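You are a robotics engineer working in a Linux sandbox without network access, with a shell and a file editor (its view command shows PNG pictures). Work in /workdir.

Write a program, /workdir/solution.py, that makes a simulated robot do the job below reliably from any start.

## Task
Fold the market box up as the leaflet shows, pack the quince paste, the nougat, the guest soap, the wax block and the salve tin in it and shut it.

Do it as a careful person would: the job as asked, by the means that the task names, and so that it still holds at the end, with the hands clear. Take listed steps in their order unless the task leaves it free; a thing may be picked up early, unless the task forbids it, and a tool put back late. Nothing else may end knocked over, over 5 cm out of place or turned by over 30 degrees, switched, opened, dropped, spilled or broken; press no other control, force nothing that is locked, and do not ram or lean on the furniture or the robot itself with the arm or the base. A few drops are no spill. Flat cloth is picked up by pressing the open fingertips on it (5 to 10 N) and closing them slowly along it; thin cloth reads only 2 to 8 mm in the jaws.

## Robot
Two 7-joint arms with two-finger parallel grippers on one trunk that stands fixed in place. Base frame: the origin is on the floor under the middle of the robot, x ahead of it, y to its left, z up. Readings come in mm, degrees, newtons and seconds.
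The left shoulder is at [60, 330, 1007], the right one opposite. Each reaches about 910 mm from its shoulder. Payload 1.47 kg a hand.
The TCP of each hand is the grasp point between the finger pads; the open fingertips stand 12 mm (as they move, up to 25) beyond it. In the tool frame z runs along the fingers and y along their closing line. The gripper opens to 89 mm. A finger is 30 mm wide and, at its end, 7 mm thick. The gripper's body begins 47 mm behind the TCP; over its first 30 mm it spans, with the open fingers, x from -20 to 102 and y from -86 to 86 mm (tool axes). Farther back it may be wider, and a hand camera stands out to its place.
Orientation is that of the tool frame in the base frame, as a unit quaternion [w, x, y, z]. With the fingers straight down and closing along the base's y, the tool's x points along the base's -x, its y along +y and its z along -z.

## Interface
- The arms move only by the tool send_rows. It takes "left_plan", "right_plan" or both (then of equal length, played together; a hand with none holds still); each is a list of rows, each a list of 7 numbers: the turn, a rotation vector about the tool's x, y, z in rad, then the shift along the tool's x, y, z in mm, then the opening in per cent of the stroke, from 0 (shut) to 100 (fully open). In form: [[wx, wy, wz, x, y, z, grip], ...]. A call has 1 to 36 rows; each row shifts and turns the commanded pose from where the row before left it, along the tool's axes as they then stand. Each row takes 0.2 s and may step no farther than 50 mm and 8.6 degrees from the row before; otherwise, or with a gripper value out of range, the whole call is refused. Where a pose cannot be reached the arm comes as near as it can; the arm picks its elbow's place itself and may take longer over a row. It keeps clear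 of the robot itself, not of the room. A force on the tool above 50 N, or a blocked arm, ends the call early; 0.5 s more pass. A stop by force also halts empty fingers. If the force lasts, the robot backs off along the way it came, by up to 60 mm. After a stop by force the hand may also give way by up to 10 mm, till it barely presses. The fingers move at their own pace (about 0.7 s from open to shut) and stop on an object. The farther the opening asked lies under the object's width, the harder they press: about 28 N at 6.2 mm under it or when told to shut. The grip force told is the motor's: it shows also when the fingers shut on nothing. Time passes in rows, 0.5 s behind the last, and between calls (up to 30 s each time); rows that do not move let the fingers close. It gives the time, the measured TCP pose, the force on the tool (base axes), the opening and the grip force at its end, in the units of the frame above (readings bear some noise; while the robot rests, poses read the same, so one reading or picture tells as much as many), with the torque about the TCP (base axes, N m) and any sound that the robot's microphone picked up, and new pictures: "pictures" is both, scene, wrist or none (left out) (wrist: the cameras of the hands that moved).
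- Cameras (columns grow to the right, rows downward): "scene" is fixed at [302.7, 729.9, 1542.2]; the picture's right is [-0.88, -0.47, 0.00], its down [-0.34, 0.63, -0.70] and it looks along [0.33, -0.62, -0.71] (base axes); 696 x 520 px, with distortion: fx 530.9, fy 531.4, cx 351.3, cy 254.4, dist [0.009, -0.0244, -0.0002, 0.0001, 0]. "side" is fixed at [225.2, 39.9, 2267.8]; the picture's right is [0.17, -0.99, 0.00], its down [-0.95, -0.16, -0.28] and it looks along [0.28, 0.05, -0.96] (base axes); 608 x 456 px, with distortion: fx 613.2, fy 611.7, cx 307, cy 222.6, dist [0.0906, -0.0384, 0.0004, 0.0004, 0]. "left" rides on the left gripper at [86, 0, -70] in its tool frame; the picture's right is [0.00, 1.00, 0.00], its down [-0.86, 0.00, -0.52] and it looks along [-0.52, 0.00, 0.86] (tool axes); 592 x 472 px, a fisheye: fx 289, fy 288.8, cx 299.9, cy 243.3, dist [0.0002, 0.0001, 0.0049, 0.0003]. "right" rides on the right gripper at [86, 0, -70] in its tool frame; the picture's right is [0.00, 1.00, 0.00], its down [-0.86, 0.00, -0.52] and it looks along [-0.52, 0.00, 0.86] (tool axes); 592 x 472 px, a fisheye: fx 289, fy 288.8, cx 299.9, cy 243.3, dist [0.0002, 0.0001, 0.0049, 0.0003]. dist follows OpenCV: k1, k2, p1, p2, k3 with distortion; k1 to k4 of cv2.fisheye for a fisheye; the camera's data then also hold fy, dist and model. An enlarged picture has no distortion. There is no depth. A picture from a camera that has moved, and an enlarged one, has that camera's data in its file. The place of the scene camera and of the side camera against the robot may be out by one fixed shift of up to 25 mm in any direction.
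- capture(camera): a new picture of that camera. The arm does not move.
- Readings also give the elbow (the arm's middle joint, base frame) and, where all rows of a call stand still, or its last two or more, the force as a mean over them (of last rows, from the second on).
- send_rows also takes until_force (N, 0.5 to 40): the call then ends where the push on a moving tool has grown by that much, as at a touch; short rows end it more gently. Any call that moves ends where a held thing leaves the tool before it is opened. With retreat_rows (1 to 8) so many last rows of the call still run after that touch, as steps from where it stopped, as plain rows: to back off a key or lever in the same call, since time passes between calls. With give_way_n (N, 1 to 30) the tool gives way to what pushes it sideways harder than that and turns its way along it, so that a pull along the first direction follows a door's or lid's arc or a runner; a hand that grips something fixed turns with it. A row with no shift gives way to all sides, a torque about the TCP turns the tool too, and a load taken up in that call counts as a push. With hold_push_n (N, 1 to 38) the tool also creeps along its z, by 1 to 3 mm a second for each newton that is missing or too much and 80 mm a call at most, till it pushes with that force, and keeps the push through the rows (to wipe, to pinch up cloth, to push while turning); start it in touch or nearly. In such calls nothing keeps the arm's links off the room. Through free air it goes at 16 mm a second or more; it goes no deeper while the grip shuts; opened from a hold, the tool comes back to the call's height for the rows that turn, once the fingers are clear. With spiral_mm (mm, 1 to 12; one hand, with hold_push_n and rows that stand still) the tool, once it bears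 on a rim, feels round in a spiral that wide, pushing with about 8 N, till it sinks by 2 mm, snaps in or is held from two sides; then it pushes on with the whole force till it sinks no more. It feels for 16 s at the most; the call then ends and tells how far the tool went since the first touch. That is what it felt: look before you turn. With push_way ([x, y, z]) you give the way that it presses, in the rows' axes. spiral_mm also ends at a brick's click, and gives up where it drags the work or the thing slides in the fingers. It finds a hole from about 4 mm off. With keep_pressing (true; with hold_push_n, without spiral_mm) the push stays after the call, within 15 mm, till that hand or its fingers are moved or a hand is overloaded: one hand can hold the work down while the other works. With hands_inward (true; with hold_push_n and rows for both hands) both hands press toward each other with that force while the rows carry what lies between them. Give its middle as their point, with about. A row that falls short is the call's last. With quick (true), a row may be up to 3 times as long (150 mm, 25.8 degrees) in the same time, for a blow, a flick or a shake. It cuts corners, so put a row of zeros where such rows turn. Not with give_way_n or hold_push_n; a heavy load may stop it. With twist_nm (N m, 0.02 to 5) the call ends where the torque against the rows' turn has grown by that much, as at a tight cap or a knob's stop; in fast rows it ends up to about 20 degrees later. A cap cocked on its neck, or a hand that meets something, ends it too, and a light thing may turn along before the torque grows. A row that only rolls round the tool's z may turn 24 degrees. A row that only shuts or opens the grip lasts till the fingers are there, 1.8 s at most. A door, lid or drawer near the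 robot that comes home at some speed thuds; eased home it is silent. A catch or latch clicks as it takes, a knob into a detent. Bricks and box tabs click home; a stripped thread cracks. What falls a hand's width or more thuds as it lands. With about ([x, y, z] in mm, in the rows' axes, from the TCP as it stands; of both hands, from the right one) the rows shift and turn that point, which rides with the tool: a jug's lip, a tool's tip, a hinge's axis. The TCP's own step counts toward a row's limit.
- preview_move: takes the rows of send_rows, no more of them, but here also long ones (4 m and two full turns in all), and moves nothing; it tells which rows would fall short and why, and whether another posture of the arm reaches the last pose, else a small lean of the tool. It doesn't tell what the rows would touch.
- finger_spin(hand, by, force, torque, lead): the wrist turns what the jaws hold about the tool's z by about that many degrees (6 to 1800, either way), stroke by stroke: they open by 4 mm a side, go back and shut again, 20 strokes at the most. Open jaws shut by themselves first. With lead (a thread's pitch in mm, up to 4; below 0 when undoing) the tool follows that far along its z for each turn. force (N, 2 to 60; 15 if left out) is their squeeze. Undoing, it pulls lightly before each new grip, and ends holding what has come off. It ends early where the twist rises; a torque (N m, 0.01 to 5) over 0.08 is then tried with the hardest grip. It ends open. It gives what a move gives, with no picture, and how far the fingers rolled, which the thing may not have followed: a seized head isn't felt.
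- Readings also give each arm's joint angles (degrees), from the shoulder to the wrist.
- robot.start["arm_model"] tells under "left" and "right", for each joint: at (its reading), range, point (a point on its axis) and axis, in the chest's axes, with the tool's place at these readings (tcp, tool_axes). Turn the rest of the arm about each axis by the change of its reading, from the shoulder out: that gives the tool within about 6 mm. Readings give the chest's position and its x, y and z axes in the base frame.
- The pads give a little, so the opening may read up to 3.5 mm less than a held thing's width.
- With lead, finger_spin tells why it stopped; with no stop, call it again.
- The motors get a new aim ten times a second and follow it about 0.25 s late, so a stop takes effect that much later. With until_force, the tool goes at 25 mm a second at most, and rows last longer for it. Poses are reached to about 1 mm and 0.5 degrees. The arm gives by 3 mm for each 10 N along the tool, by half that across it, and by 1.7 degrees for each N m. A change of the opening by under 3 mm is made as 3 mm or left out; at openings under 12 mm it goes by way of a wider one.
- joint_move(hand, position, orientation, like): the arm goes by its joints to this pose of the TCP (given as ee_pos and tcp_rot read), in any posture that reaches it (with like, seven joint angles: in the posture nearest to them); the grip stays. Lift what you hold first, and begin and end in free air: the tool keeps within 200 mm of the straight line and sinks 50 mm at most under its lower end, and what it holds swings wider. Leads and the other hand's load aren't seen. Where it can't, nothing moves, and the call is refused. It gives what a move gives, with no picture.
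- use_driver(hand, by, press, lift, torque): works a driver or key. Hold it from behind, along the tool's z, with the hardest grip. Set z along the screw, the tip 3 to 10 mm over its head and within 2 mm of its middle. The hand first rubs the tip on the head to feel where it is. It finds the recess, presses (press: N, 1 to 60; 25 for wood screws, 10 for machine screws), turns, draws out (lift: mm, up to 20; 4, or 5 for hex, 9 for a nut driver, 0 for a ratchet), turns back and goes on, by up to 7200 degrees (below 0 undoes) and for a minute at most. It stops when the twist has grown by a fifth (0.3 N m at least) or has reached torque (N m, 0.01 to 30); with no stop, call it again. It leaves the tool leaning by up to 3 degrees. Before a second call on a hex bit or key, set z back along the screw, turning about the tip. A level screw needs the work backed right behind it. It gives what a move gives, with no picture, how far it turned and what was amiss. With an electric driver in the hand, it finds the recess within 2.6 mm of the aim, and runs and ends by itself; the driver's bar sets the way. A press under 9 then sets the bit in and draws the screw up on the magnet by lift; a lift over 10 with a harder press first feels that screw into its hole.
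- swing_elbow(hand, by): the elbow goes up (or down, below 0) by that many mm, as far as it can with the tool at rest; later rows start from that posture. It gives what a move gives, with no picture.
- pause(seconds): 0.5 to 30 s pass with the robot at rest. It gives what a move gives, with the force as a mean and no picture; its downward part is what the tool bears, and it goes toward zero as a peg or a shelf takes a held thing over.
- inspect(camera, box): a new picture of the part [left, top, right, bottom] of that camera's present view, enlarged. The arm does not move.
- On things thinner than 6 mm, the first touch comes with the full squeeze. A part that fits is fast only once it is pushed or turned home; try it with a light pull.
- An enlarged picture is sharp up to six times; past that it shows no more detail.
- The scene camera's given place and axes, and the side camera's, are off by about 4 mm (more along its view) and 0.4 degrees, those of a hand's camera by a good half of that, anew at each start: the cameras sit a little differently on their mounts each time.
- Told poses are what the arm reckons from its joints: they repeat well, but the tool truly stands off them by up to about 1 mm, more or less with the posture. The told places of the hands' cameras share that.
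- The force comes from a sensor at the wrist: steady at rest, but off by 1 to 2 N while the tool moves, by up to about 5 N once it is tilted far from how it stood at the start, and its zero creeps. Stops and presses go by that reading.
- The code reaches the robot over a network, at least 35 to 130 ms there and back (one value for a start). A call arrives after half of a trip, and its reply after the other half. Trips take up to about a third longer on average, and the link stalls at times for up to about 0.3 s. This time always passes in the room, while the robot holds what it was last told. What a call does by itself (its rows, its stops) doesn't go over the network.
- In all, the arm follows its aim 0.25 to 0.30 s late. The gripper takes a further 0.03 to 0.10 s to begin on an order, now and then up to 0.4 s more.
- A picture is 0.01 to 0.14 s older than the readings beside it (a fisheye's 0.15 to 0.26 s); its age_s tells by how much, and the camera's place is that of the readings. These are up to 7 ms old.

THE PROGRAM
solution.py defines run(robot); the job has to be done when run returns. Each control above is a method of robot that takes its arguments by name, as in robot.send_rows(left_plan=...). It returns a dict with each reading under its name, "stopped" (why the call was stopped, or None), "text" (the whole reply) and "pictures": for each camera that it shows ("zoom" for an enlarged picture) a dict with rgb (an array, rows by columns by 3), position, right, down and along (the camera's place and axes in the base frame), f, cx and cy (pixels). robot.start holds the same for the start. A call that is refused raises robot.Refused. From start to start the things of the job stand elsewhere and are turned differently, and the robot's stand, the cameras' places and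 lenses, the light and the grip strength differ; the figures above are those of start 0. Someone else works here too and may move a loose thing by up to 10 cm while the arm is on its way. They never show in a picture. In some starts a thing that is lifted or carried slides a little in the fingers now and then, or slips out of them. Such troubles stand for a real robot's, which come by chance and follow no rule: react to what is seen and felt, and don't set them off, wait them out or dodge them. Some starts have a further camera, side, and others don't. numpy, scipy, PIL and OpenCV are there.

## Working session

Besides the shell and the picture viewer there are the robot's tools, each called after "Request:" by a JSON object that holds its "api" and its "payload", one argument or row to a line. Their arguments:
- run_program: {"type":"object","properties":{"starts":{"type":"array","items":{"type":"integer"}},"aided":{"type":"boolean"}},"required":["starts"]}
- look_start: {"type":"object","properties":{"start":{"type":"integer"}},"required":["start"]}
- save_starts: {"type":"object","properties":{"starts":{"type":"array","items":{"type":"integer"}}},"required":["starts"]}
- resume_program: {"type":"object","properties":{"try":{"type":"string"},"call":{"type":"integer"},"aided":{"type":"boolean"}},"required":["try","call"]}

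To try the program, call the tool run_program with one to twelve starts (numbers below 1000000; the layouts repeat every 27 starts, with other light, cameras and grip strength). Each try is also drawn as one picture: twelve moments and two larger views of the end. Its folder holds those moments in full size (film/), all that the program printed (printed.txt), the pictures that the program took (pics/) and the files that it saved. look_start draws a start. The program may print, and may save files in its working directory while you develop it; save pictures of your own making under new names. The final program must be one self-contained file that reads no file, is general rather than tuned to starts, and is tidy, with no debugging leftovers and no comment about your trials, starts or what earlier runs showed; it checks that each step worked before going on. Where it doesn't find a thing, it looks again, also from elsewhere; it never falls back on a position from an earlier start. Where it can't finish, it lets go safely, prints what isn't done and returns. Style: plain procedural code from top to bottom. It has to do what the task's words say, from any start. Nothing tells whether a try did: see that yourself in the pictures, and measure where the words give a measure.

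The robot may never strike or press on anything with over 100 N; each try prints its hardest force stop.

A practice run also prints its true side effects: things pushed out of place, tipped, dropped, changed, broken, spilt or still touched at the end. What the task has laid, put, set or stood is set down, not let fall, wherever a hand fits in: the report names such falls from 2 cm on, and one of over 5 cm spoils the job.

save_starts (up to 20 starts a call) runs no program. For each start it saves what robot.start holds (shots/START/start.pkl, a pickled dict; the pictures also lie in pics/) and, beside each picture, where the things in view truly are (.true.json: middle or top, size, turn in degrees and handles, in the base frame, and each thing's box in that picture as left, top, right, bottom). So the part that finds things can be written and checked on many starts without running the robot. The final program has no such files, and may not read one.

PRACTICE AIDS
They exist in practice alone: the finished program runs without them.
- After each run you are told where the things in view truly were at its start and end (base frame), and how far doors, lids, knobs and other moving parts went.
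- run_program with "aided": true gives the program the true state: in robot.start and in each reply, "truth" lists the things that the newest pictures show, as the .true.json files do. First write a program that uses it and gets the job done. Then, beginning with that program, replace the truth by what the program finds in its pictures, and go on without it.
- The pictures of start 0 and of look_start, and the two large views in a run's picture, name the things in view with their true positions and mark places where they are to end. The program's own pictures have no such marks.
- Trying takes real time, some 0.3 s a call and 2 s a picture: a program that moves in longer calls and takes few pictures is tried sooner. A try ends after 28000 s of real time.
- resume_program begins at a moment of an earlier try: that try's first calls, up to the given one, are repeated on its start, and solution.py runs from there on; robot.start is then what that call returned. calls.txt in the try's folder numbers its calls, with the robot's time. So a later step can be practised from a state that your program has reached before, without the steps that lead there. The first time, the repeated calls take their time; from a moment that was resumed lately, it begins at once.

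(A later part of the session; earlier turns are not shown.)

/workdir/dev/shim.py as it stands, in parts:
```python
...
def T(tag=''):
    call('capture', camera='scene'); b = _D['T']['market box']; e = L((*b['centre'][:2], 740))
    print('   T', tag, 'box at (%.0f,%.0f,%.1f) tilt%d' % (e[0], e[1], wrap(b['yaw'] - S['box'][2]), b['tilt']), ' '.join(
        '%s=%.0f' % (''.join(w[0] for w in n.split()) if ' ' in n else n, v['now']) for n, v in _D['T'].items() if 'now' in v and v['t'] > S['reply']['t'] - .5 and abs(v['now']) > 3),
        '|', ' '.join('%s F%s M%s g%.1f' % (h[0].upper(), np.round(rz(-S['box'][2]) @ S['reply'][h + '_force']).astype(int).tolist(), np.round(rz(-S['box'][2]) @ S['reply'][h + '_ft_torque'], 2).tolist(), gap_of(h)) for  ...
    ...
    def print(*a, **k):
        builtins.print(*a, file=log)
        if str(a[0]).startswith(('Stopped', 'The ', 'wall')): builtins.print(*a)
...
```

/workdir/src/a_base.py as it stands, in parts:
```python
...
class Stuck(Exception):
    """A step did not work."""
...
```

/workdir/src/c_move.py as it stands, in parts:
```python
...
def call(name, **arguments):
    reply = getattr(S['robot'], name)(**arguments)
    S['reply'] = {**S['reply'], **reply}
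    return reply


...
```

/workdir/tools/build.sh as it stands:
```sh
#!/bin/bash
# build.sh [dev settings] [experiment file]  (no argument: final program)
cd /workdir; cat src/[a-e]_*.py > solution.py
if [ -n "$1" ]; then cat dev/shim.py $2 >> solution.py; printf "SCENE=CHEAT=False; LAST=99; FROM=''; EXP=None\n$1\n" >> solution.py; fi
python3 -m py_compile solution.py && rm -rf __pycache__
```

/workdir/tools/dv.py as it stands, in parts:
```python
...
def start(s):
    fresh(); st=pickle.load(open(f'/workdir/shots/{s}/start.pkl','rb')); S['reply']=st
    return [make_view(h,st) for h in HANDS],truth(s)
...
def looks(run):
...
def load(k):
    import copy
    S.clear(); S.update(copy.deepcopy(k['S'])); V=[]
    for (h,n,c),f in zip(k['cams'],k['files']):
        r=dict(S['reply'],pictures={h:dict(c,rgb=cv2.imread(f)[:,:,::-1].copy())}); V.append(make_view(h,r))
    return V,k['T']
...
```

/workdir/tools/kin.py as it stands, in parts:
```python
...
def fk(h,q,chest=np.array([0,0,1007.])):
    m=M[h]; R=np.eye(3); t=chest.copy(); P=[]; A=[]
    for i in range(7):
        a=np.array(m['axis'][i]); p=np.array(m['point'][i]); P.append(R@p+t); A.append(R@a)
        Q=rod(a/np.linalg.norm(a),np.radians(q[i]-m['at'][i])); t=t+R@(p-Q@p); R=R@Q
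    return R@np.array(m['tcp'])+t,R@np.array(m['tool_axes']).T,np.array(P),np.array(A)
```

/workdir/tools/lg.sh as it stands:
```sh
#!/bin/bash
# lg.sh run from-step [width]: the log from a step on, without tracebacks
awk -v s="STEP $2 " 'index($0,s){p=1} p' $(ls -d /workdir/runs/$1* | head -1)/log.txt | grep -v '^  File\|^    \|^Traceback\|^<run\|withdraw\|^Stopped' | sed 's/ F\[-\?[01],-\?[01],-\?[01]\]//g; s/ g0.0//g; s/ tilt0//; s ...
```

View /workdir/runs/048_start4/film.png

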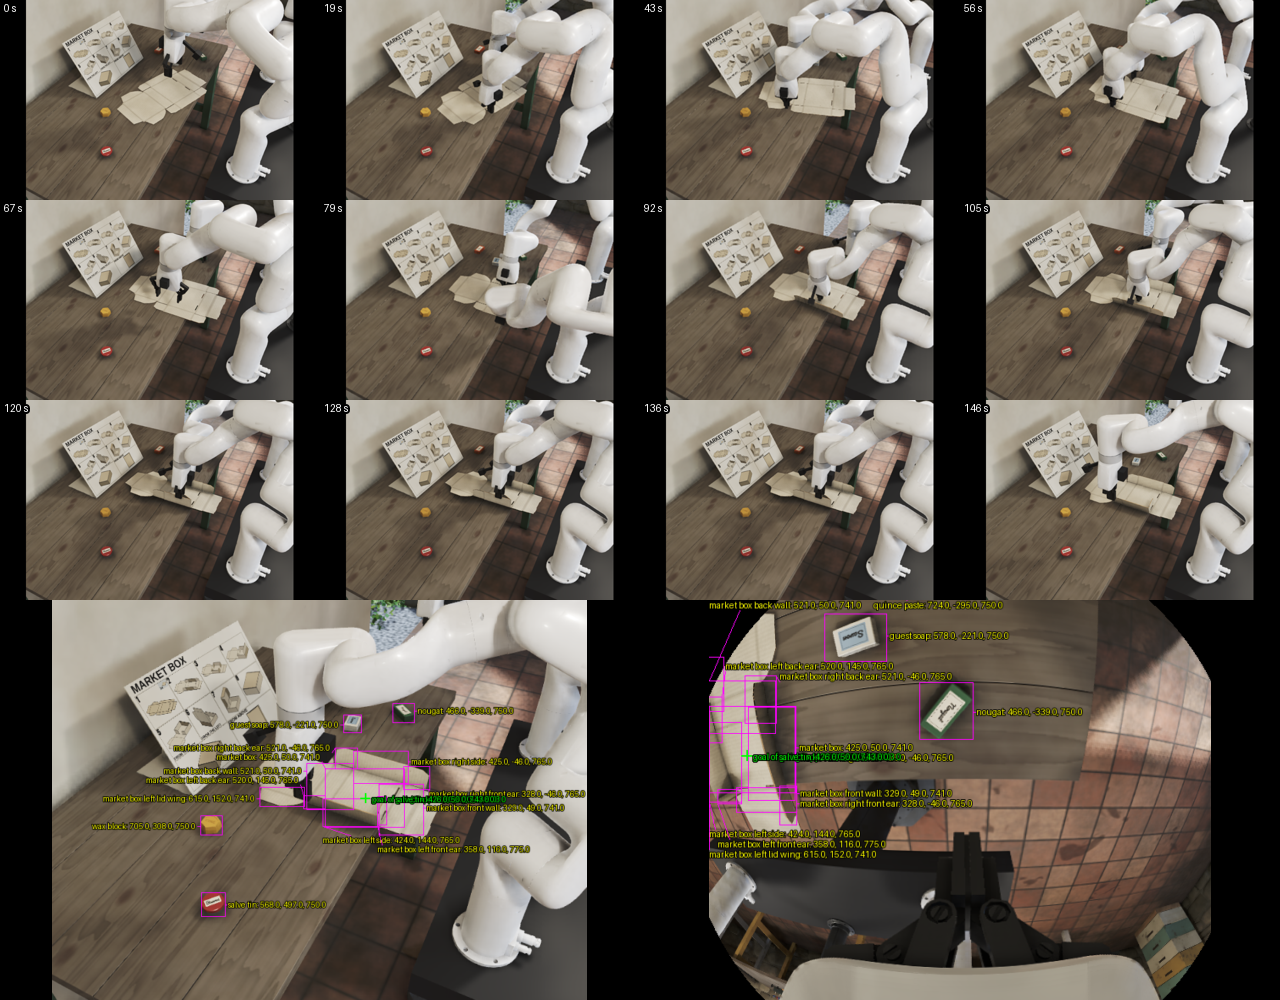

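```bash
cd /workdir && cat > dev/x1.py <<'E'
_go1 = go
TRACE = {}
def go(left=None, right=None, **kw):
    who = _sys._getframe(1).f_code.co_name
    a = left if right is None else right if left is None else None
    if who not in TRACE or a is None: return _go1(left, right, **kw)
    a = a if isinstance(a, list) else [a]; h = 'left' if right is None else 'right'; n = TRACE[who]
    for i in range(0, len(a), n):
        k = dict(kw)
        if i: k['onward'] = True
        if i + n < len(a): k.pop('rest', 0)
        r = _go1(**{h: a[i:i + n]}, **k); T('%s %d' % (who, i))
        if PIC: call('capture', camera=h)
    return r
PIC = False
_run1 = run
def run(robot):
    global LAST, PIC
    if robot.start['t'] < 100: TRACE['side_up'] = 1; LAST = 2
    else: TRACE['front_over'] = 1; LAST = 4; PIC = True
    _run1(robot)
def persist(what, attempt, *a):
    attempt(*a)
    if attempt.__name__ == 'side_up': raise Stuck('end')
E
tools/build.sh "FROM='048_start4 048_start9 048_start13'; SCENE=True" dev/x1.py
```

```text
(no output)
```

Request:
{"api": "resume_program", "payload": {
  "try": "048_start4",
  "call": 36,
  "aided": true
}}

```text
start 4: the program ran to its end; ended at 115 s after 49 calls; force stops 0; side effects: none; picture: runs/049_start4/film.png
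truly, at the start (base frame, mm): market box middle [500.0, 12.0, 741.0], turned -22.0 degrees; quince paste middle [724.0, -295.0, 750.0], turned 87.0 degrees; market box inside top [501.0, 14.0, 742.0], turned -22.0 degrees; nougat middle [466.0, -339.0, 750.0], turned 140.0 degrees; guest soap middle [578.0, -221.0, 750.0], turned 100.0 degrees; wax block middle [705.0, 308.0, 750.0], turned -176.0 degrees; salve tin middle [568.0, 497.0, 750.0], turned -128.0 degrees; market box left back ear middle [433.0, 143.0, 741.0], turned to 0.0 degrees (shut 90.0, open 0.0); market box left lid wing middle [478.0, 227.0, 741.0], turned to 0.0 degrees (shut 90.0, open 0.0); market box inner wall middle [443.0, -128.0, 741.0], turned to -0.0 degrees (shut 90.0, open 0.0); market box wall top middle [453.0, -103.0, 741.0], turned to -0.0 degrees (shut 90.0, open 0.0); market box front wall middle [464.0, -77.0, 741.0], turned to -0.0 degrees (shut 90.0, open 0.0); market box left side middle [397.0, 54.0, 741.0], turned to -0.0 degrees (shut 90.0, open 0.0); market box back wall middle [536.0, 101.0, 741.0], turned to -0.0 degrees (shut 90.0, open 0.0); market box lid middle [571.0, 186.0, 741.0], turned to 0.0 degrees (shut 90.0, open 0.0); market box right front ear middle [567.0, -120.0, 741.0], turned to -0.0 degrees (shut 90.0, open 0.0)
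truly, at the end (base frame, mm): market box middle [414.0, 42.0, 741.0], turned -94.0 degrees; quince paste middle [724.0, -295.0, 750.0], turned 87.0 degrees; market box inside top [415.0, 42.0, 742.0], turned -94.0 degrees; nougat middle [466.0, -339.0, 750.0], turned 140.0 degrees; guest soap middle [578.0, -221.0, 750.0], turned 100.0 degrees; wax block middle [705.0, 308.0, 750.0], turned -176.0 degrees; salve tin middle [568.0, 497.0, 750.0], turned -128.0 degrees; market box left side middle [420.0, 136.0, 766.0], turned to 73.3 degrees (shut 90.0, open 0.0); market box left front ear middle [324.0, 143.0, 765.0], turned to -0.5 degrees (shut 90.0, open 0.0); market box left back ear middle [515.0, 129.0, 765.0], turned to -0.5 degrees (shut 90.0, open 0.0); market box right side middle [406.0, -69.0, 741.0], turned to 0.2 degrees (shut 90.0, open 0.0); market box right back ear middle [501.0, -75.0, 741.0], turned to 0.2 degrees (shut 90.0, open 0.0); market box left lid wing middle [611.0, 130.0, 741.0], turned to 0.0 degrees (shut 90.0, open 0.0); market box right front ear middle [309.0, -62.0, 741.0], turned to 0.1 degrees (shut 90.0, open 0.0); market box right lid wing middle [597.0, -72.0, 741.0], turned to 0.0 degrees (shut 90.0, open 0.0); market box front wall middle [318.0, 49.0, 741.0], turned to -0.2 degrees (shut 90.0, open 0.0)
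truly, parts that move: market box left back ear turns from 90 (shut) to 0 (open) degrees: 0 at the start, -6.2 to 0.1 on the way, -0.5 at the end; market box left lid wing turns from 90 (shut) to 0 (open) degrees: 0 at the start, -0.1 to 0 on the way, 0 at the end; market box inner wall turns from 90 (shut) to 0 (open) degrees: -0 at the start, -0.1 to -0 on the way, -0.1 at the end; market box wall top turns from 90 (shut) to 0 (open) degrees: -0 at the start, -0.2 to -0 on the way, -0.2 at the end; market box front wall turns from 90 (shut) to 0 (open) degrees: -0 at the start, -0.2 to -0 on the way, -0.2 at the end; market box left side turns from 90 (shut) to 0 (open) degrees: -0 at the start, -0 to 139.4 on the way, 73.3 at the end; market box back wall turns from 90 (shut) to 0 (open) degrees: -0 at the start, -0.2 to 0.1 on the way, 0.1 at the end; market box lid turns from 90 (shut) to 0 (open) degrees: 0 at the start, -0.1 to 0.1 on the way, -0.1 at the end
Stopped: end. Not done: folding up the side walls, folding in the ears, folding and locking the front wall, folding up the back wall, folding the lid's flap, folding the lid's wings, setting the box back on the table, packing the goods, shutting the box.
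wall 179 sim 114
```

Request:
{"api": "resume_program", "payload": {
  "try": "048_start13",
  "call": 105,
  "aided": true
}}

```text
start 13: the program ran to its end; ended at 252 s after 131 calls; force stops 0; side effects: none; picture: runs/050_start13/film.png
truly, at the start (base frame, mm): market box middle [608.0, 203.0, 741.0], turned -160.0 degrees; quince paste middle [596.0, -115.0, 750.0], turned -62.0 degrees; market box inside top [609.0, 201.0, 742.0], turned -160.0 degrees; nougat middle [637.0, -267.0, 750.0], turned -175.0 degrees; guest soap middle [739.0, -149.0, 750.0], turned 56.0 degrees; wax block middle [732.0, 422.0, 750.0], turned -2.0 degrees; salve tin middle [575.0, 580.0, 750.0], turned 56.0 degrees; market box inner wall middle [556.0, 345.0, 741.0], turned to -0.0 degrees (shut 90.0, open 0.0); market box wall top middle [565.0, 319.0, 741.0], turned to -0.0 degrees (shut 90.0, open 0.0); market box front wall middle [575.0, 293.0, 741.0], turned to -0.0 degrees (shut 90.0, open 0.0); market box right front ear middle [470.0, 255.0, 741.0], turned to -0.0 degrees (shut 90.0, open 0.0); market box left front ear middle [679.0, 332.0, 741.0], turned to -0.0 degrees (shut 90.0, open 0.0); market box right side middle [503.0, 164.0, 741.0], turned to 0.0 degrees (shut 90.0, open 0.0); market box right lid wing middle [579.0, -11.0, 741.0], turned to 0.0 degrees (shut 90.0, open 0.0); market box right back ear middle [537.0, 75.0, 741.0], turned to 0.0 degrees (shut 90.0, open 0.0); market box left side middle [713.0, 241.0, 741.0], turned to -0.0 degrees (shut 90.0, open 0.0)
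truly, at the end (base frame, mm): market box middle [490.0, 110.0, 741.0], turned -101.0 degrees; quince paste middle [595.0, -152.0, 750.0], turned -71.0 degrees; market box inside top [491.0, 110.0, 743.0], turned -101.0 degrees; nougat middle [637.0, -267.0, 750.0], turned -175.0 degrees; guest soap middle [739.0, -149.0, 750.0], turned 56.0 degrees; wax block middle [732.0, 422.0, 750.0], turned -2.0 degrees; salve tin middle [575.0, 580.0, 750.0], turned 56.0 degrees; market box left front ear middle [436.0, 189.0, 775.0], turned to 89.3 degrees (shut 90.0, open 0.0); market box left side middle [508.0, 203.0, 765.0], turned to 70.9 degrees (shut 90.0, open 0.0); market box inner wall middle [399.0, 129.0, 809.0], turned to 16.4 degrees (shut 90.0, open 0.0); market box wall top middle [389.0, 130.0, 783.0], turned to 44.4 degrees (shut 90.0, open 0.0); market box left back ear middle [571.0, 163.0, 774.0], turned to 87.5 degrees (shut 90.0, open 0.0); market box front wall middle [405.0, 127.0, 761.0], turned to 50.7 degrees (shut 90.0, open 0.0); market box right front ear middle [402.0, 49.0, 778.0], turned to 78.9 degrees (shut 90.0, open 0.0); market box back wall middle [584.0, 91.0, 741.0], turned to -0.0 degrees (shut 90.0, open 0.0); market box left lid wing middle [697.0, 172.0, 742.0], turned to 1.3 degrees (shut 90.0, open 0.0)
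truly, parts that move: market box inner wall turns from 90 (shut) to 0 (open) degrees: -0 at the start, -0 to 39.8 on the way, 16.4 at the end; market box wall top turns from 90 (shut) to 0 (open) degrees: -0 at the start, -0.1 to 88.6 on the way, 44.4 at the end; market box front wall turns from 90 (shut) to 0 (open) degrees: -0 at the start, -0.7 to 90.8 on the way, 50.7 at the end; market box right front ear turns from 90 (shut) to 0 (open) degrees: -0 at the start, -5.4 to 170.6 on the way, 78.9 at the end; market box left front ear turns from 90 (shut) to 0 (open) degrees: -0 at the start, -4.4 to 170.4 on the way, 89.3 at the end; market box right side turns from 90 (shut) to 0 (open) degrees: 0 at the start, 0 to 139 on the way, 54.1 at the end; market box right lid wing turns from 90 (shut) to 0 (open) degrees: 0 at the start, -0.1 to 1.4 on the way, 1.3 at the end; market box right back ear turns from 90 (shut) to 0 (open) degrees: 0 at the start, -5.4 to 170.6 on the way, 87.1 at the end
Stopped: stopped in row 5 (right hand): the arm was blocked; the commanded pose is now the measured one. Not done: folding and locking the front wall, folding up the back wall, folding the lid's flap, folding the lid's wings, setting the box back on the table, packing the goods, shutting the box.
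wall 429 sim 252
```

```bash
cd /workdir && tools/lg.sh 049 2 200; tools/lg.sh 050 4 230 | sed 's/lfe=[0-9]* //; s/lbe=[0-9]* //; s/rbe=[0-9]* //' ; ls runs/050_start13/pics | grep -v json | tr '\n' ' '
```

```text
==== STEP 2 fold_sides after call 36  wall 0
#37 70s hold_base L[-175,-52,120] R[25,25,80] 
#38 72s hold_base R[25,25,8] 
#39 73s press_down R[25,25,5] F[6,-5,20] 
#40 74s press_down R[25,25,5] F[3,-4,19] 
#41 76s side_up L[-186,-76,72] 
#42 78s side_up L[-163,-75,-33] J6=6 
   T side_up 0 box at (-1,1,0.1)  | L M[0.03,-0.01,0.01] R F[2,-3,18] M[-0.03,-0.3,-0.03]
#44 79s side_up L[-135,-75,-33] J6=1 
   T side_up 1 box at (-1,1,0.1)  | L M[0.01,-0.02,0.0] R F[2,-3,20] M[-0.02,-0.29,-0.04]
#46 80s side_up L[-135,-75,-17] F[-2,0,-1] J6=5 
   T side_up 2 box at (-1,1,0.1) ls=11 | L F[-2,0,-1] M[0.0,0.03,0.0] R F[2,-3,19] M[-0.0,-0.32,-0.02]
#48 81s side_up L[-134,-75,1] F[-4,-1,0] J6=9 
   T side_up 3 box at (-1,1,0.1) ls=27 lfe=4 | L F[-4,-1,0] M[-0.01,-0.02,-0.02] R F[3,-3,20] M[-0.01,-0.32,-0.03]
#50 82s side_up L[-125,-52,9] F[-5,-4,2] 
   T side_up 4 box at (-1,10,-4.9) ls=47 lfe=4 | L F[-5,-4,2] M[-0.09,-0.05,-0.15] R F[2,3,17] M[0.14,-0.25,0.03]
#52 83s side_up L[-122,-50,14] F[-3,-2,-2] 
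   T side_up 5 box at (-1,10,-4.9) ls=55 lfe=4 | L F[-3,-2,-2] M[0.02,0.07,-0.04] R F[3,2,21] M[0.14,-0.36,-0.02]
#54 84s side_up L[-116,-41,20] F[-3,-1,-2] 
   T side_up 6 box at (-1,10,-4.9) ls=68 | L F[-3,-1,-2] M[-0.05,0.09,-0.05] R F[3,2,21] M[0.15,-0.33,0.03]
#56 86s side_up L[-109,-33,25] F[-3,0,-2] 
   T side_up 7 box at (-1,10,-4.9) ls=80 | L F[-3,0,-2] M[-0.01,0.04,0.01] R F[3,2,21] M[0.13,-0.34,0.0]
#58 87s side_up L[-100,-25,29] F[-2,-1,-1] 
   T side_up 8 box at (-1,10,-4.9) ls=91 | L F[-2,-1,-1] M[0.03,0.06,0.03] R F[3,2,19] M[0.19,-0.32,-0.01]
#60 88s side_up L[-91,-14,33] F[-2,1,0] 
   T side_up 9 box at (-1,10,-4.9) ls=102 | L F[-2,1,0] M[-0.01,0.05,0.0] R F[2,2,19] M[0.17,-0.29,0.02]
#62 89s side_up L[-81,5,32] F[-2,-1,1] 
   T side_up 10 box at (-1,10,-4.9) ls=113 | L F[-2,-1,1] M[-0.04,0.0,-0.05] R F[3,2,21] M[0.13,-0.36,0.01]
#64 90s side_up L[-74,5,30] F[-3,0,0] 
   T side_up 11 box at (-1,10,-4.9) ls=124 | L F[-3,0,0] M[-0.01,0.04,-0.04] R F[3,2,21] M[0.14,-0.37,0.0]
#66 91s side_up L[-69,6,26] F[-2,-1,2] 
   T side_up 12 box at (-1,10,-4.9) ls=135 | L F[-2,-1,2] M[-0.04,-0.01,-0.04] R F[3,3,19] M[0.16,-0.32,0.01]
#68 92s side_up L[-67,6,23] F[-4,-1,5] 
   T side_up 13 box at (-1,10,-4.9) lbe=-6 ls=139 lfe=-6 | L F[-4,-1,5] M[-0.08,-0.02,-0.06] R F[3,3,19] M[0.19,-0.32,0.0]
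#70 94s side_up L[-74,5,30] F[-1,0,2] 
   T side_up 0 box at (-1,10,-4.9) ls=124 | L F[-1,0,2] M[-0.05,0.0,-0.03] R F[3,2,19] M[0.2,-0.33,-0.01]
#72 95s side_up L[-87,-8,33] 
   T side_up 1 box at (-1,10,-4.9) ls=106 | L M[-0.01,0.01,-0.02] R F[3,3,20] M[0.15,-0.33,0.01]
#74 96s side_up L[-82,5,33] 
   T side_up 2 box at (-1,10,-4.9) ls=111 | L M[-0.02,0.03,-0.02] R F[2,2,19] M[0.18,-0.3,0.0]
#76 97s side_up L[-115,0,80] 
   T side_up 3 box at (-1,10,-4.9) ls=73 | L M[0.02,-0.04,0.0] R F[4,1,22] M[0.15,-0.37,-0.01]
   fit @side_up L0 0.57 [414.3, 44.8, -92.9] z740.0 moved [9.8, 3.6, -3.8] err(-2.8,0.1,1.1) 
   scan L0 left side 78 true 73.4
wall 179 sim 114
==== STEP 4 fold_front after call 105  wall 0
#106 183s front_over R[149,-130,70] 
#107 184s front_over R[125,-126,-43] 
   T front_over 0 box at (1,-1,-0.2) rfe=89 rs=71 ls=90 | L M[-0.02,-0.12,-0.01] g2.4 R M[-0.13,-0.0,0.15]
#110 186s front_over R[70,-126,-42] 
   T front_over 1 box at (1,-1,-0.2) rfe=89 rs=71 ls=90 | L M[-0.03,-0.12,0.0] g2.4 R M[-0.08,0.08,0.08]
#113 187s front_over R[70,-129,-35] 
   T front_over 2 box at (1,-1,-0.2) rfe=89 rs=71 ls=90 | L M[-0.03,-0.09,-0.02] g2.4 R M[-0.16,0.04,0.16]
#116 188s front_over R[71,-133,-19] 
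   T front_over 3 box at (1,-2,-0.2) tilt2 front=6 rfe=89 rs=71 ls=92 | L M[-0.13,-0.17,-0.12] g2.4 R M[-0.14,0.07,0.14]
#119 189s front_over R[70,-138,0] F[1,2,-2] 
   T front_over 4 box at (1,-3,-0.2) tilt3 front=17 rfe=89 rs=71 ls=92 | L F[-2,-1,2] M[-0.33,-0.4,-0.3] g2.7 R F[1,2,-2] M[-0.15,0.01,0.11]
#122 190s front_over R[70,-137,14] F[1,1,-3] 
   T front_over 0 box at (-0,-3,-0.2) tilt3 front=28 rfe=89 rs=71 ls=92 | L F[-2,0,2] M[-0.27,-0.38,-0.28] g2.7 R F[1,1,-3] M[-0.13,0.03,0.11]
#125 191s front_over R[71,-129,27] F[2,1,-2] 
   T front_over 1 box at (1,-2,-0.2) tilt4 front=40 rfe=89 rs=71 ls=92 | L F[-2,0,2] M[-0.28,-0.41,-0.2] g2.7 R F[2,1,-2] M[-0.15,-0.02,0.1]
#128 193s front_over R[68,-116,45] F[1,0,-2] 
   T front_over 2 box at (1,-1,-0.2) tilt3 rim=4 front=57 rfe=89 rs=71 ls=92 | L F[-2,1,1] M[-0.14,-0.28,-0.01] g2.4 R F[1,0,-2] M[-0.1,0.04,0.08]
#131 194s front_over R[58,-117,61] 
   T front_over 3 box at (1,-1,0.8) tilt2 inner=4 rim=5 front=63 rfe=89 rs=71 ls=92 | L M[-0.11,-0.2,0.04] g2.4 R M[-0.12,0.05,0.1]
#134 196s front_over R[60,-107,65] F[0,0,-2] 
   T front_over 4 box at (1,0,0.8) tilt3 rim=4 front=70 rfe=88 rs=71 ls=92 | L M[-0.1,-0.22,0.13] g2.4 R F[0,0,-2] M[-0.15,-0.04,0.09]
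#137 197s front_over R[61,-90,69] 
   T front_over 5 box at (1,0,0.8) tilt2 rim=4 front=86 rfe=88 rs=71 ls=92 | L M[-0.06,-0.16,0.15] g2.4 R M[-0.08,-0.01,0.05]
#140 198s front_over R[74,-102,68] g75.5 
   T front_over 0 box at (1,-1,0.8) tilt2 rim=3 front=85 rfe=89 rs=71 ls=91 | L M[-0.03,-0.09,0.08] g2.4 R M[-0.1,-0.02,0.09] g75.5
#143 199s front_over R[76,-90,70] g79.2 
   T front_over 0 box at (1,-1,0.8) inner=4 rim=4 front=90 rfe=91 rs=71 ls=90 | L M[-0.08,-0.14,0.12] g2.4 R M[-0.05,-0.03,0.08] g79.2
#146 200s front_over R[77,-82,70] g79.2 
   T front_over 1 box at (1,0,0.8) inner=7 rim=8 front=90 rfe=92 rs=71 ls=90 | L M[-0.09,-0.1,0.21] g2.4 R M[-0.1,-0.03,0.14] g79.2
#149 202s front_over R[76,-74,70] F[0,-2,-1] g79.2 
   T front_over 2 box at (1,0,0.8) inner=10 rim=12 front=91 rfe=94 rs=71 ls=90 | L F[-1,2,0] M[-0.06,-0.1,0.26] g2.4 R F[0,-2,-1] M[-0.03,-0.02,0.12] g79.2
#152 203s front_over R[77,-66,70] F[0,-2,0] g79.6 
   T front_over 3 box at (1,1,0.8) inner=13 rim=16 front=91 rfe=95 rs=71 ls=90 | L F[-1,2,1] M[-0.07,-0.12,0.31] g2.7 R F[0,-2,0] M[-0.05,-0.0,0.17] g79.6
#155 204s front_over R[77,-57,68] F[0,-2,0] g76.5 
   T front_over 4 box at (1,0,1.8) inner=13 rim=23 front=91 rfe=98 rs=71 ls=90 | L F[-1,3,0] M[-0.02,-0.11,0.36] g2.7 R F[0,-2,0] M[-0.09,0.05,0.18] g76.5
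#158 206s front_over R[73,-52,67] F[1,-2,1] g70.7 
   T front_over 0 box at (1,0,0.8) inner=13 rim=32 front=91 rfe=99 rs=75 ls=90 | L F[-1,2,0] M[0.02,-0.01,0.31] g2.7 R F[1,-2,1] M[-0.0,0.05,0.09] g70.7
#161 208s front_over R[68,-48,64] g64.9 
   T front_over 1 box at (1,-1,0.8) inner=13 rim=41 front=91 rfe=94 rs=84 ls=90 | L F[-1,2,0] M[0.06,-0.01,0.24] g2.7 R M[-0.09,-0.03,0.13] g64.9
#164 209s front_over R[65,-44,60] F[2,-1,2] g61.5 
   T front_over 2 box at (-0,-0,0.8) inner=12 rim=49 front=91 rfe=94 rs=90 ls=90 | L F[-2,2,0] M[0.03,-0.05,0.15] g2.4 R F[2,-1,2] M[-0.09,-0.05,0.11] g61.5
#167 210s front_over R[65,-43,54] F[1,1,2] g68.0 
   T front_over 0 box at (1,-2,0.8) inner=12 rim=56 front=90 rfe=92 rs=91 ls=90 | L M[0.01,-0.03,0.07] g2.4 R F[1,1,2] M[-0.07,-0.01,0.09] g68.0
#170 211s front_over R[64,-45,50] F[2,0,1] g64.3 
   T front_over 1 box at (-0,-3,-0.2) inner=12 rim=65 front=90 rfe=92 rs=92 ls=90 | L F[-2,0,0] M[0.02,-0.02,-0.22] g2.4 R F[2,0,1] M[-0.03,-0.11,0.1] g64.3
#173 212s front_over R[64,-45,47] F[2,1,3] g64.3 
   T front_over 2 box at (-0,-3,-0.2) inner=16 rim=68 front=90 rfe=92 rs=92 ls=90 | L F[-3,0,0] M[0.06,0.01,-0.28] g2.7 R F[2,1,3] M[-0.0,0.01,0.14] g64.3
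#176 213s front_over R[64,-46,44] F[2,2,2] g63.9 
   T front_over 0 box at (-1,-5,-1.2) inner=18 rim=73 front=90 rfe=90 rs=92 ls=90 | L F[-3,-1,1] M[0.08,0.01,-0.54] g2.7 R F[2,2,2] M[0.04,0.01,0.12] g63.9
#179 215s front_over R[64,-48,42] F[3,1,1] g63.6 
   T front_over 1 box at (-1,-5,-2.2) inner=15 rim=86 front=85 rfe=90 rs=90 ls=90 | L F[-4,-1,1] M[0.04,0.05,-0.65] g2.7 R F[3,1,1] M[0.05,-0.08,0.17] g63.6
#182 216s front_over R[64,-50,40] F[6,1,3] g60.9 
   T front_over 2 box at (-3,-7,-3.2) inner=20 rim=89 front=81 rfe=90 rs=92 ls=90 | L F[-6,-1,1] M[0.07,0.08,-0.79] g3.7 R F[6,1,3] M[0.04,-0.02,0.3] g60.9
#185 218s front_over R[64,-53,37] F[8,-1,5] g58.8 
   T front_over 0 box at (-6,-8,-4.2) inner=32 rim=82 front=81 rfe=90 rs=92 ls=90 | L F[-8,2,0] M[0.03,0.14,-0.82] g4.4 R F[8,-1,5] M[0.1,-0.1,0.4] g58.8
#188 219s front_over R[65,-55,34] F[13,-4,6] g56.1 
   T front_over 1 box at (-10,-8,-6.2) inner=40 rim=78 front=82 rfe=90 rs=92 ls=91 | L F[-12,3,0] M[0.15,0.27,-0.85] g5.1 R F[13,-4,6] M[-0.05,-0.21,0.41] g56.1
#191 220s front_over R[62,-57,32] F[16,-10,11] g52.4 
   T front_over 2 box at (-15,-6,-7.2) tilt1 inner=39 rim=79 front=82 rfe=92 rs=92 ls=92 | L F[-17,11,0] M[0.41,0.47,-0.89] g6.1 R F[16,-10,11] M[0.03,-0.16,1.15] g52.4
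#194 222s front_over R[57,-62,31] F[16,-19,21] g53.7 
   T front_over 3 box at (-18,-5,-11.2) tilt2 inner=30 rim=80 front=82 rfe=93 rs=90 ls=91 | L F[-16,21,-6] M[0.69,0.55,-0.94] g8.2 R F[16,-19,21] M[0.3,-0.03,2.49] g53.7
#197 223s front_over R[52,-64,28] F[16,-25,26] g57.1 
   T front_over 4 box at (-20,-3,-14.2) tilt4 inner=20 rim=78 front=80 rfe=93 rs=86 ls=91 | L F[-15,28,-6] M[0.88,0.6,-0.94] g9.9 R F[16,-25,26] M[0.7,0.31,3.39] g57.1
#200 225s front_over R[50,-66,26] F[15,-24,28] g61.5 
   T front_over 5 box at (-20,-2,-16.2) tilt6 inner=19 rim=76 front=79 rfe=93 rs=86 ls=91 | L F[-15,27,-1] M[0.99,0.56,-0.99] g10.9 R F[15,-24,28] M[0.49,0.37,3.59] g61.5
#203 227s front_over R[50,-67,22] F[17,-21,27] g66.6 
   T front_over 0 box at (-20,-3,-16.2) tilt8 inner=18 rim=75 front=79 rfe=92 rs=85 ls=90 | L F[-16,22,4] M[1.0,0.61,-1.06] g11.2 R F[17,-21,27] M[0.25,0.17,3.12] g66.6
#206 228s front_over R[49,-68,22] F[16,-21,26] g67.3 
   T front_over 1 box at (-20,-3,-17.2) tilt8 inner=18 rim=74 front=78 rfe=92 rs=85 ls=90 | L F[-16,22,4] M[1.0,0.6,-1.07] g11.6 R F[16,-21,26] M[0.23,0.14,2.94] g67.3
#209 229s front_over R[49,-69,22] F[15,-19,24] g67.3 
   T front_over 2 box at (-20,-4,-17.2) tilt8 inner=18 rim=74 front=78 rfe=92 rs=85 ls=90 | L F[-15,22,4] M[0.97,0.61,-1.08] g11.6 R F[15,-19,24] M[0.2,0.12,2.79] g67.3
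#212 230s front_over R[49,-70,22] F[13,-18,21] g66.6 
   T front_over 3 box at (-20,-5,-17.2) tilt8 inner=18 rim=74 front=78 rfe=92 rs=84 ls=90 | L F[-15,22,4] M[0.89,0.6,-1.08] g11.6 R F[13,-18,21] M[0.25,0.02,2.59] g66.6
#215 231s front_over R[49,-72,22] F[12,-17,19] g66.0 
   T front_over 4 box at (-20,-5,-17.2) tilt8 inner=18 rim=73 front=78 rfe=92 rs=84 ls=90 | L F[-14,21,4] M[0.76,0.63,-1.08] g11.6 R F[12,-17,19] M[0.31,-0.02,2.45] g66.0
#218 233s front_over R[49,-74,23] F[12,-16,18] g64.9 
   T front_over 0 box at (-19,-7,-18.2) tilt8 inner=18 rim=71 front=78 rfe=92 rs=83 ls=90 | L F[-14,20,4] M[0.64,0.61,-1.06] g11.6 R F[12,-16,18] M[0.38,-0.07,2.15] g64.9
#221 234s front_over R[50,-74,23] F[13,-18,19] g64.9 
   T front_over 0 box at (-19,-8,-18.2) tilt8 inner=18 rim=71 front=78 rfe=92 rs=83 ls=90 | L F[-14,19,4] M[0.61,0.61,-1.04] g11.6 R F[13,-18,19] M[0.33,-0.08,2.13] g64.9
#224 236s front_over R[56,-71,87] F[15,-9,2] g34.7 
   T front_over 0 box at (-8,-9,-8.2) tilt17 inner=17 rim=41 front=76 rfe=132 rs=67 ls=92 back=5 | L F[-16,9,-2] M[-0.23,-0.9,-0.94] g15.0 R F[15,-9,2] M[-0.06,0.02,0.75] g34.7
   fit @fold_front L0 0.38 [479.0, 82.4, -91.8] z740.0 moved [1.0, 0.9, -1.0] err(7.1,10.2,7.2) tilt17 inner=17/95 rim=41/85 front=76/90 rfe=131/90 rs=66/90 back=5/0
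#229 238s tabs_home R[46,-77,51] F[33,-23,3] g16.3 
#230 240s tabs_home R[54,-74,32] F[7,0,1] g3.7 stops so far: 1 | row 5 (right hand): the arm was blocked
wall 429 sim 252
130_scene.png 133_scene.png 134_right.png 136_scene.png 137_right.png 139_scene.png 140_right.png 142_scene.png 143_right.png 145_scene.png 146_right.png 148_scene.png 149_right.png 151_scene.png 152_right.png 154_scene.png 155_right.png 157_scene.png 158_right.png 160_scene.png 161_right.png 163_scene.png 164_right.png 166_scene.png 167_right.png 169_scene.png 170_right.png 172_scene.png 173_right.png 175_scene.png 176_right.png 178_scene.png 179_right.png 181_scene.png 182_right.png 184_scene.png 185_right.png 187_scene.png 188_right.png 190_scene.png 191_right.png 193_scene.png 194_right.png 196_scene.png 197_right.png 199_scene.png 200_right.png 202_scene.png 203_right.png 205_scene.png 206_right.png 208_scene.png 209_right.png 211_scene.png 212_right.png 214_scene.png 215_right.png 217_scene.png 218_right.png 220_scene.png 221_right.png 223_scene.png 224_right.png 226_scene.png 227_right.png 229_scene.png 230_right.png 232_scene.png 233_right.png 235_scene.png 236_right.png 238_scene.png 239_right.png 241_scene.png 242_right.png 244_scene.png 245_right.png 247_scene.png 248_right.png 250_scene.png 251_right.png 252_right.png 253_scene.png 256_scene.png 
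```

```bash
cd /workdir && ls runs/048_start0 runs/048_start0/pics | head -20; sed -n 107,112p runs/048_start0/calls.txt | cut -c1-300; cat tools/kin.py; python3 - <<'E'
import pickle,numpy as np
st=pickle.load(open('/workdir/shots/0/start.pkl','rb'))
print(st['arm_model']['right'])
for r in ('048_start0','048_start2','048_start9','048_start13','048_start20'):
    print(r)
    for k in pickle.load(open(f'/workdir/runs/{r}/looks.pkl','rb'))[-7:]:
        R=k['S']['reply']; print('  ',k['by'][0],np.round(R['left_joint angles']).astype(int),np.round(R['right_joint angles']).astype(int),np.round(R['right_elbow']))
E
```

```text
runs/048_start0:
calls.txt
film
film.png
log.txt
looks.pkl
marks.pkl
pics
printed.txt
solution.py

runs/048_start0/pics:
000_left.json
000_left.png
000_right.json
000_right.png
000_scene.json
000_scene.png
000_side.json
000_side.png
107 180.4 s send_rows
108 182.6 s send_rows
109 185.6 s send_rows
110 186.7 s send_rows
111 188.8 s send_rows
112 190.5 s send_rows
import pickle,numpy as np
from scipy.spatial.transform import Rotation as Rot
M=pickle.load(open('/workdir/shots/0/start.pkl','rb'))['arm_model']
def rod(a,t):
    K=np.array([[0,-a[2],a[1]],[a[2],0,-a[0]],[-a[1],a[0],0]]); return np.eye(3)+np.sin(t)*K+(1-np.cos(t))*K@K
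def fk(h,q,chest=np.array([0,0,1007.])):
    m=M[h]; R=np.eye(3); t=chest.copy(); P=[]; A=[]
    for i in range(7):
        a=np.array(m['axis'][i]); p=np.array(m['point'][i]); P.append(R@p+t); A.append(R@a)
        Q=rod(a/np.linalg.norm(a),np.radians(q[i]-m['at'][i])); t=t+R@(p-Q@p); R=R@Q
    return R@np.array(m['tcp'])+t,R@np.array(m['tool_axes']).T,np.array(P),np.array(A)
{'at': [-26.9, 7.67, -15.22, 99.02, 2.1, 73.47, 137.51], 'range': [[-175.0, 175.0], [-116.0, 118.0], [-175.0, 175.0], [-3.0, 181.0], [-175.0, 175.0], [-95.0, 178.0], [-175.0, 175.0]], 'point': [[60.0, -330.0, 0.0], [60.0, -330.0, 0.0], [94.9, -347.7, 290.4], [133.4, -382.7, 283.6], [393.4, -617.7, 261.2], [393.4, -617.7, 261.2], [449.5, -669.2, 164.3]], 'axis': [[0.0, 0.0, 1.0], [0.4524, 0.8918, 0.0], [0.119, -0.0603, 0.9911], [0.6685, 0.7429, -0.035], [0.7064, -0.649, -0.2825], [0.6766, 0.7363, 0.0002], [0.0017, -0.0013, -1.0]], 'slides': [False, False, False, False, False, False, False], 'tcp': [449.7, -669.4, 14.5], 'tool_axes': [[-1.0, 0.0015, -0.0017], [0.0015, 1.0, -0.0013], [0.0017, -0.0013, -1.0]]}
048_start0
   ear_in [ 63   8 -33 133   6  40  26] [ 69  24 -34 124  23  37  19] [ 145. -190. 1256.]
   ear_in [ 66   3 -34 138   3  39  29] [ 69  24 -34 124  23  37  19] [ 145. -190. 1256.]
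   ear_in [ 62  18 -34 133  18  33  15] [ 73  16 -36 124  13  44  28] [ 125. -225. 1278.]
   ear_in [ 62  18 -34 133  18  33  15] [ 76  12 -38 129  12  42  30] [ 116. -239. 1285.]
   fold_front [ 62  18 -34 133  18  33  15] [ 155  -11 -108  133  -15   45  148] [ 147. -315. 1291.]
   tabs_home [ 63  17 -34 134  17  32  15] [ 160   12 -111  146   22   27  122] [  39. -270. 1298.]
   fold_back [  49    3  -20  136    2   41 -153] [ 70  33 -53 135 -19 -15  52] [ 162. -169. 1235.]
048_start2
   ear_in [ 91  10 -63 135  14  40  15] [ 163  -35 -124  123  -42   44   70] [ 256. -344. 1230.]
   ear_in [ 98   4 -68 139   6  40  22] [ 163  -35 -124  123  -42   44   70] [ 256. -344. 1230.]
   ear_in [ 80  23 -52 134  32  36   1] [ 158  -29 -115  122  -35   50   67] [ 228. -346. 1252.]
   ear_in [ 80  23 -52 134  32  36   1] [ 153  -31 -108  126  -40   51   72] [ 229. -362. 1250.]
   fold_front [ 80  22 -52 134  32  36   1] [ 160  -15 -110  130  -20   47  156] [ 166. -316. 1285.]
   tabs_home [ 80  22 -52 135  31  35   1] [ 154   11 -102  144   18   27  130] [  43. -264. 1297.]
   fold_back [  67    2  -40  138    2   41 -157] [ 78  35 -58 135 -20 -11  61] [ 143. -152. 1231.]
048_start9
   side_up [ 36  17 -13 118  12  44  18] [ 16  33  12 110  13  31 102] [ 252. -264. 1225.]
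   side_up [ 44  35 -16 107  39  36  92] [ 28  17  -7 118   9  44  13] [ 182. -272. 1272.]
   ear_in [ 38  25 -11 107   6  48  27] [ 31  30  -7 109   5  41  20] [ 228. -235. 1234.]
   ear_in [ 41  22 -12 112   6  47  27] [ 31  30  -7 109   5  41  20] [ 228. -235. 1233.]
   ear_in [ 37  32 -11 107   8  42  23] [ 31  23  -5 109   2  48  24] [ 203. -249. 1255.]
   ear_in [ 37  32 -11 107   8  42  23] [ 34  20  -6 115   3  46  24] [ 186. -253. 1266.]
   fold_front [ 33  31  -9 108  11  41  16] [ 97  29 -68 120  34  54  98] [  90. -168. 1255.]
048_start13
   bring_blank [-21   5  32 129  -3  47 -77] [ 14  14  16 117  -5  50 -58] [ 172. -288. 1279.]
   side_up [  6   3  10 136   7  40  11] [ 37  32   1 111  23  29 109] [ 219. -208. 1227.]
   side_up [ 14  21   9 128  24  26  91] [ 59  16 -26 121  17  43  22] [ 145. -233. 1275.]
   ear_in [  9  10  14 128  -4  42  24] [ 57  32 -23 110  18  42  25] [ 182. -176. 1231.]
   ear_in [ 11   7  12 133  -2  41  24] [ 57  32 -23 110  18  42  25] [ 183. -176. 1231.]
   ear_in [ 10  19  10 128  -5  34  23] [ 58  25 -22 109  12  48  30] [ 165. -198. 1252.]
   ear_in [ 10  19  10 128  -5  34  23] [ 62  22 -24 114  13  47  31] [ 150. -203. 1261.]
048_start20
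   ear_in [ 38  25 -10 106   6  49  25] [ 37  31 -13 108  10  42  18] [ 224. -221. 1231.]
   ear_in [ 40  22 -12 111   6  48  25] [ 37  31 -13 108  10  42  18] [ 224. -221. 1231.]
   ear_in [ 37  32 -11 106   8  43  22] [ 38  24 -12 109   7  48  22] [ 197. -237. 1254.]
   ear_in [ 36  32 -11 106   8  42  21] [ 41  21 -14 114   7  46  23] [ 183. -240. 1263.]
   fold_front [ 37  32 -11 106   8  42  21] [ 76  17 -44 121  16  48 113] [ 125. -222. 1277.]
   tabs_home [ 37  32 -11 107   8  41  21] [ 78   7 -44 135  15  29 113] [ 111. -265. 1293.]
   fold_back [  11   23   19  110  -10   49 -146] [ 37  37 -26 116  -2  -9  25] [ 244. -218. 1213.]
```

```bash
cd /workdir && python3 - <<'E'
exec(open('tools/kin.py').read())
np.set_printoptions(precision=2,suppress=True)
for q in ([70,33,-53,135,-19,-15,52],[37,37,-26,116,-2,-9,25],[160,12,-111,146,22,27,122]):
    p,R,P,A=fk('right',q); print(p,R[:,2],R[:,0]); print(P[[1,3,5,6]]); print(A[4])
import pickle
for k in pickle.load(open('/workdir/runs/047_start0/looks.pkl','rb')):
    R=k['S']['reply']; print('  ',k['by'][0],np.round(R['left_joint angles']).astype(int),np.round(R['right_joint angles']).astype(int),np.round(R['right_ee_pos']))
E
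```

```text
[ 603.12 -150.82  828.06] [ 0.67 -0.02 -0.74] [ 0.74 -0.01  0.67]
[[  60.   -330.   1007.  ]
 [ 163.02 -169.49 1235.51]
 [ 402.32 -205.56  981.03]
 [ 503.17 -148.09  939.61]]
[ 0.52 -0.22 -0.82]
[ 707.64 -195.65  823.09] [ 0.66 -0.02 -0.75] [ 0.75 -0.02  0.66]
[[  60.   -330.   1007.  ]
 [ 244.76 -219.59 1212.59]
 [ 492.26 -220.66  963.46]
 [ 608.94 -192.29  935.73]]
[ 0.54 -0.09 -0.84]
[353.3  -16.65 857.2 ] [ 0.16  0.15 -0.97] [-0.   -0.99 -0.16]
[[  60.   -330.   1007.  ]
 [  36.79 -269.43 1297.49]
 [ 249.69  -92.71 1081.22]
 [ 329.03  -39.71 1003.21]]
[ 0.52  0.36 -0.77]
   locate [ 37  16 -10 132   5  32  25] [126  50 -90 127  56  67  94] [372. -12. 854.]
   locate [ 37  16 -10 133   5  32  25] [138  49 -95 139  67  54  89] [360. -16. 854.]
   locate [  25    5    4  136    0   39 -150] [  39   44  -45   97   77   77 -128] [ 633. -146.  828.]
   locate [  24   11    4  137   -2   32 -149] [  39   46  -43   97   78   75 -129] [ 629. -133.  814.]
   locate [  24   11    4  137   -2   32 -149] [  8  66 -22  72 103 106 -77] [ 688. -127.  850.]
   locate [  24   11    4  137   -2   32 -150] [  24   70  -46   80  122  120 -124] [ 670. -128.  860.]
   locate [ 31  45 -12  88  36  45  88] [ 68  71 -82  82  77  87 -12] [635. -69. 845.]
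   locate [ -26   37   28  103   32   50 -113] [106  73 -82 119  97  79  75] [447.  29. 773.]
   locate [18 34 -4 90 12 55  3] [ 67  79 -76  75  94  79  86] [650.  28. 769.]
   locate [ 17  12  -8 116   2  52   3] [109  68 -88 117  89  80  86] [450.  44. 838.]
   locate [ 11 -21 -14 130  -5  70  -1] [120  72 -93 115  73  85  97] [378.  50. 845.]
   locate [ 11 -21 -14 130  -5  70  -1] [110  72 -92 107  72  86  94] [430.  49. 855.]
   look_at [ 11 -21 -14 131  -5  70  -1] [ 72  53 -75 114  59  64 -38] [ 563. -251.  812.]
   look_at [ 11 -21 -14 131  -5  70  -1] [ 96  44 -67 109  47  61 -80] [471.  10. 832.]
   look_at [ 11 -21 -14 130  -5  70  -1] [ 98  40 -71 108  43  64 -78] [470.   9. 875.]
   look_at [ 11 -21 -14 131  -5  70  -1] [ 36  71 -59  50  56  80 -28] [ 744. -180.  814.]
   look_at [ 11 -21 -14 131  -5  70  -1] [ 93  50 -62  96  49  65 -73] [470.  87. 831.]
   look_at [ 11 -21 -14 131  -5  70  -1] [ 93  47 -65  93  45  70 -71] [472.  87. 875.]
   look_at [  7  36 -13  93  10  51  20] [ 104   42 -125  128   34   81  -36] [ 430. -363. 1006.]
   look_at [ 10  20  18 116  -8  45 -58] [ 104   42 -125  129   34   81  -36] [ 430. -362. 1005.]
   look_at [  9  16  19 114  -7  52 -60] [ 104   42 -125  129   34   81  -36] [ 431. -362. 1005.]
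   look_at [-11  39  -7  89   5  53   0] [ 104   42 -125  129   34   81  -36] [ 430. -362. 1005.]
   look_at [ 15  30  24 102 -16  51 -44] [ 104   42 -125  129   34   81  -36] [ 430. -362. 1006.]
   look_at [ 14  27  26 100 -13  57 -47] [ 104   42 -125  129   34   81  -36] [ 430. -362. 1006.]
   look_at [-12 -20   6 131   2  69  -7] [ 40  52 -55  90  46  63 -49] [ 666. -335.  808.]
   look_at [-12 -21   6 131   2  69  -7] [ 74  42 -44  93  33  59 -70] [525.  47. 828.]
   look_at [-12 -20   6 131   2  69  -7] [ 74  38 -45  90  30  63 -68] [528.  48. 876.]
   locate [-12 -21   6 131   2  69  -7] [108  52 -77 109  56  68 101] [430.  48. 845.]
   locate [-12 -21   6 131   2  69  -7] [ 85  39 -68 110  42  60   0] [528. -87. 856.]
   locate [ 15  25   9 119  61  37 -28] [ 85  43 -75 118  59  62  70] [ 529. -150.  836.]
   locate [ 24  13  -3 120  32  44  -3] [ 79  38 -73 121  66  64  60] [ 527. -156.  838.]
```

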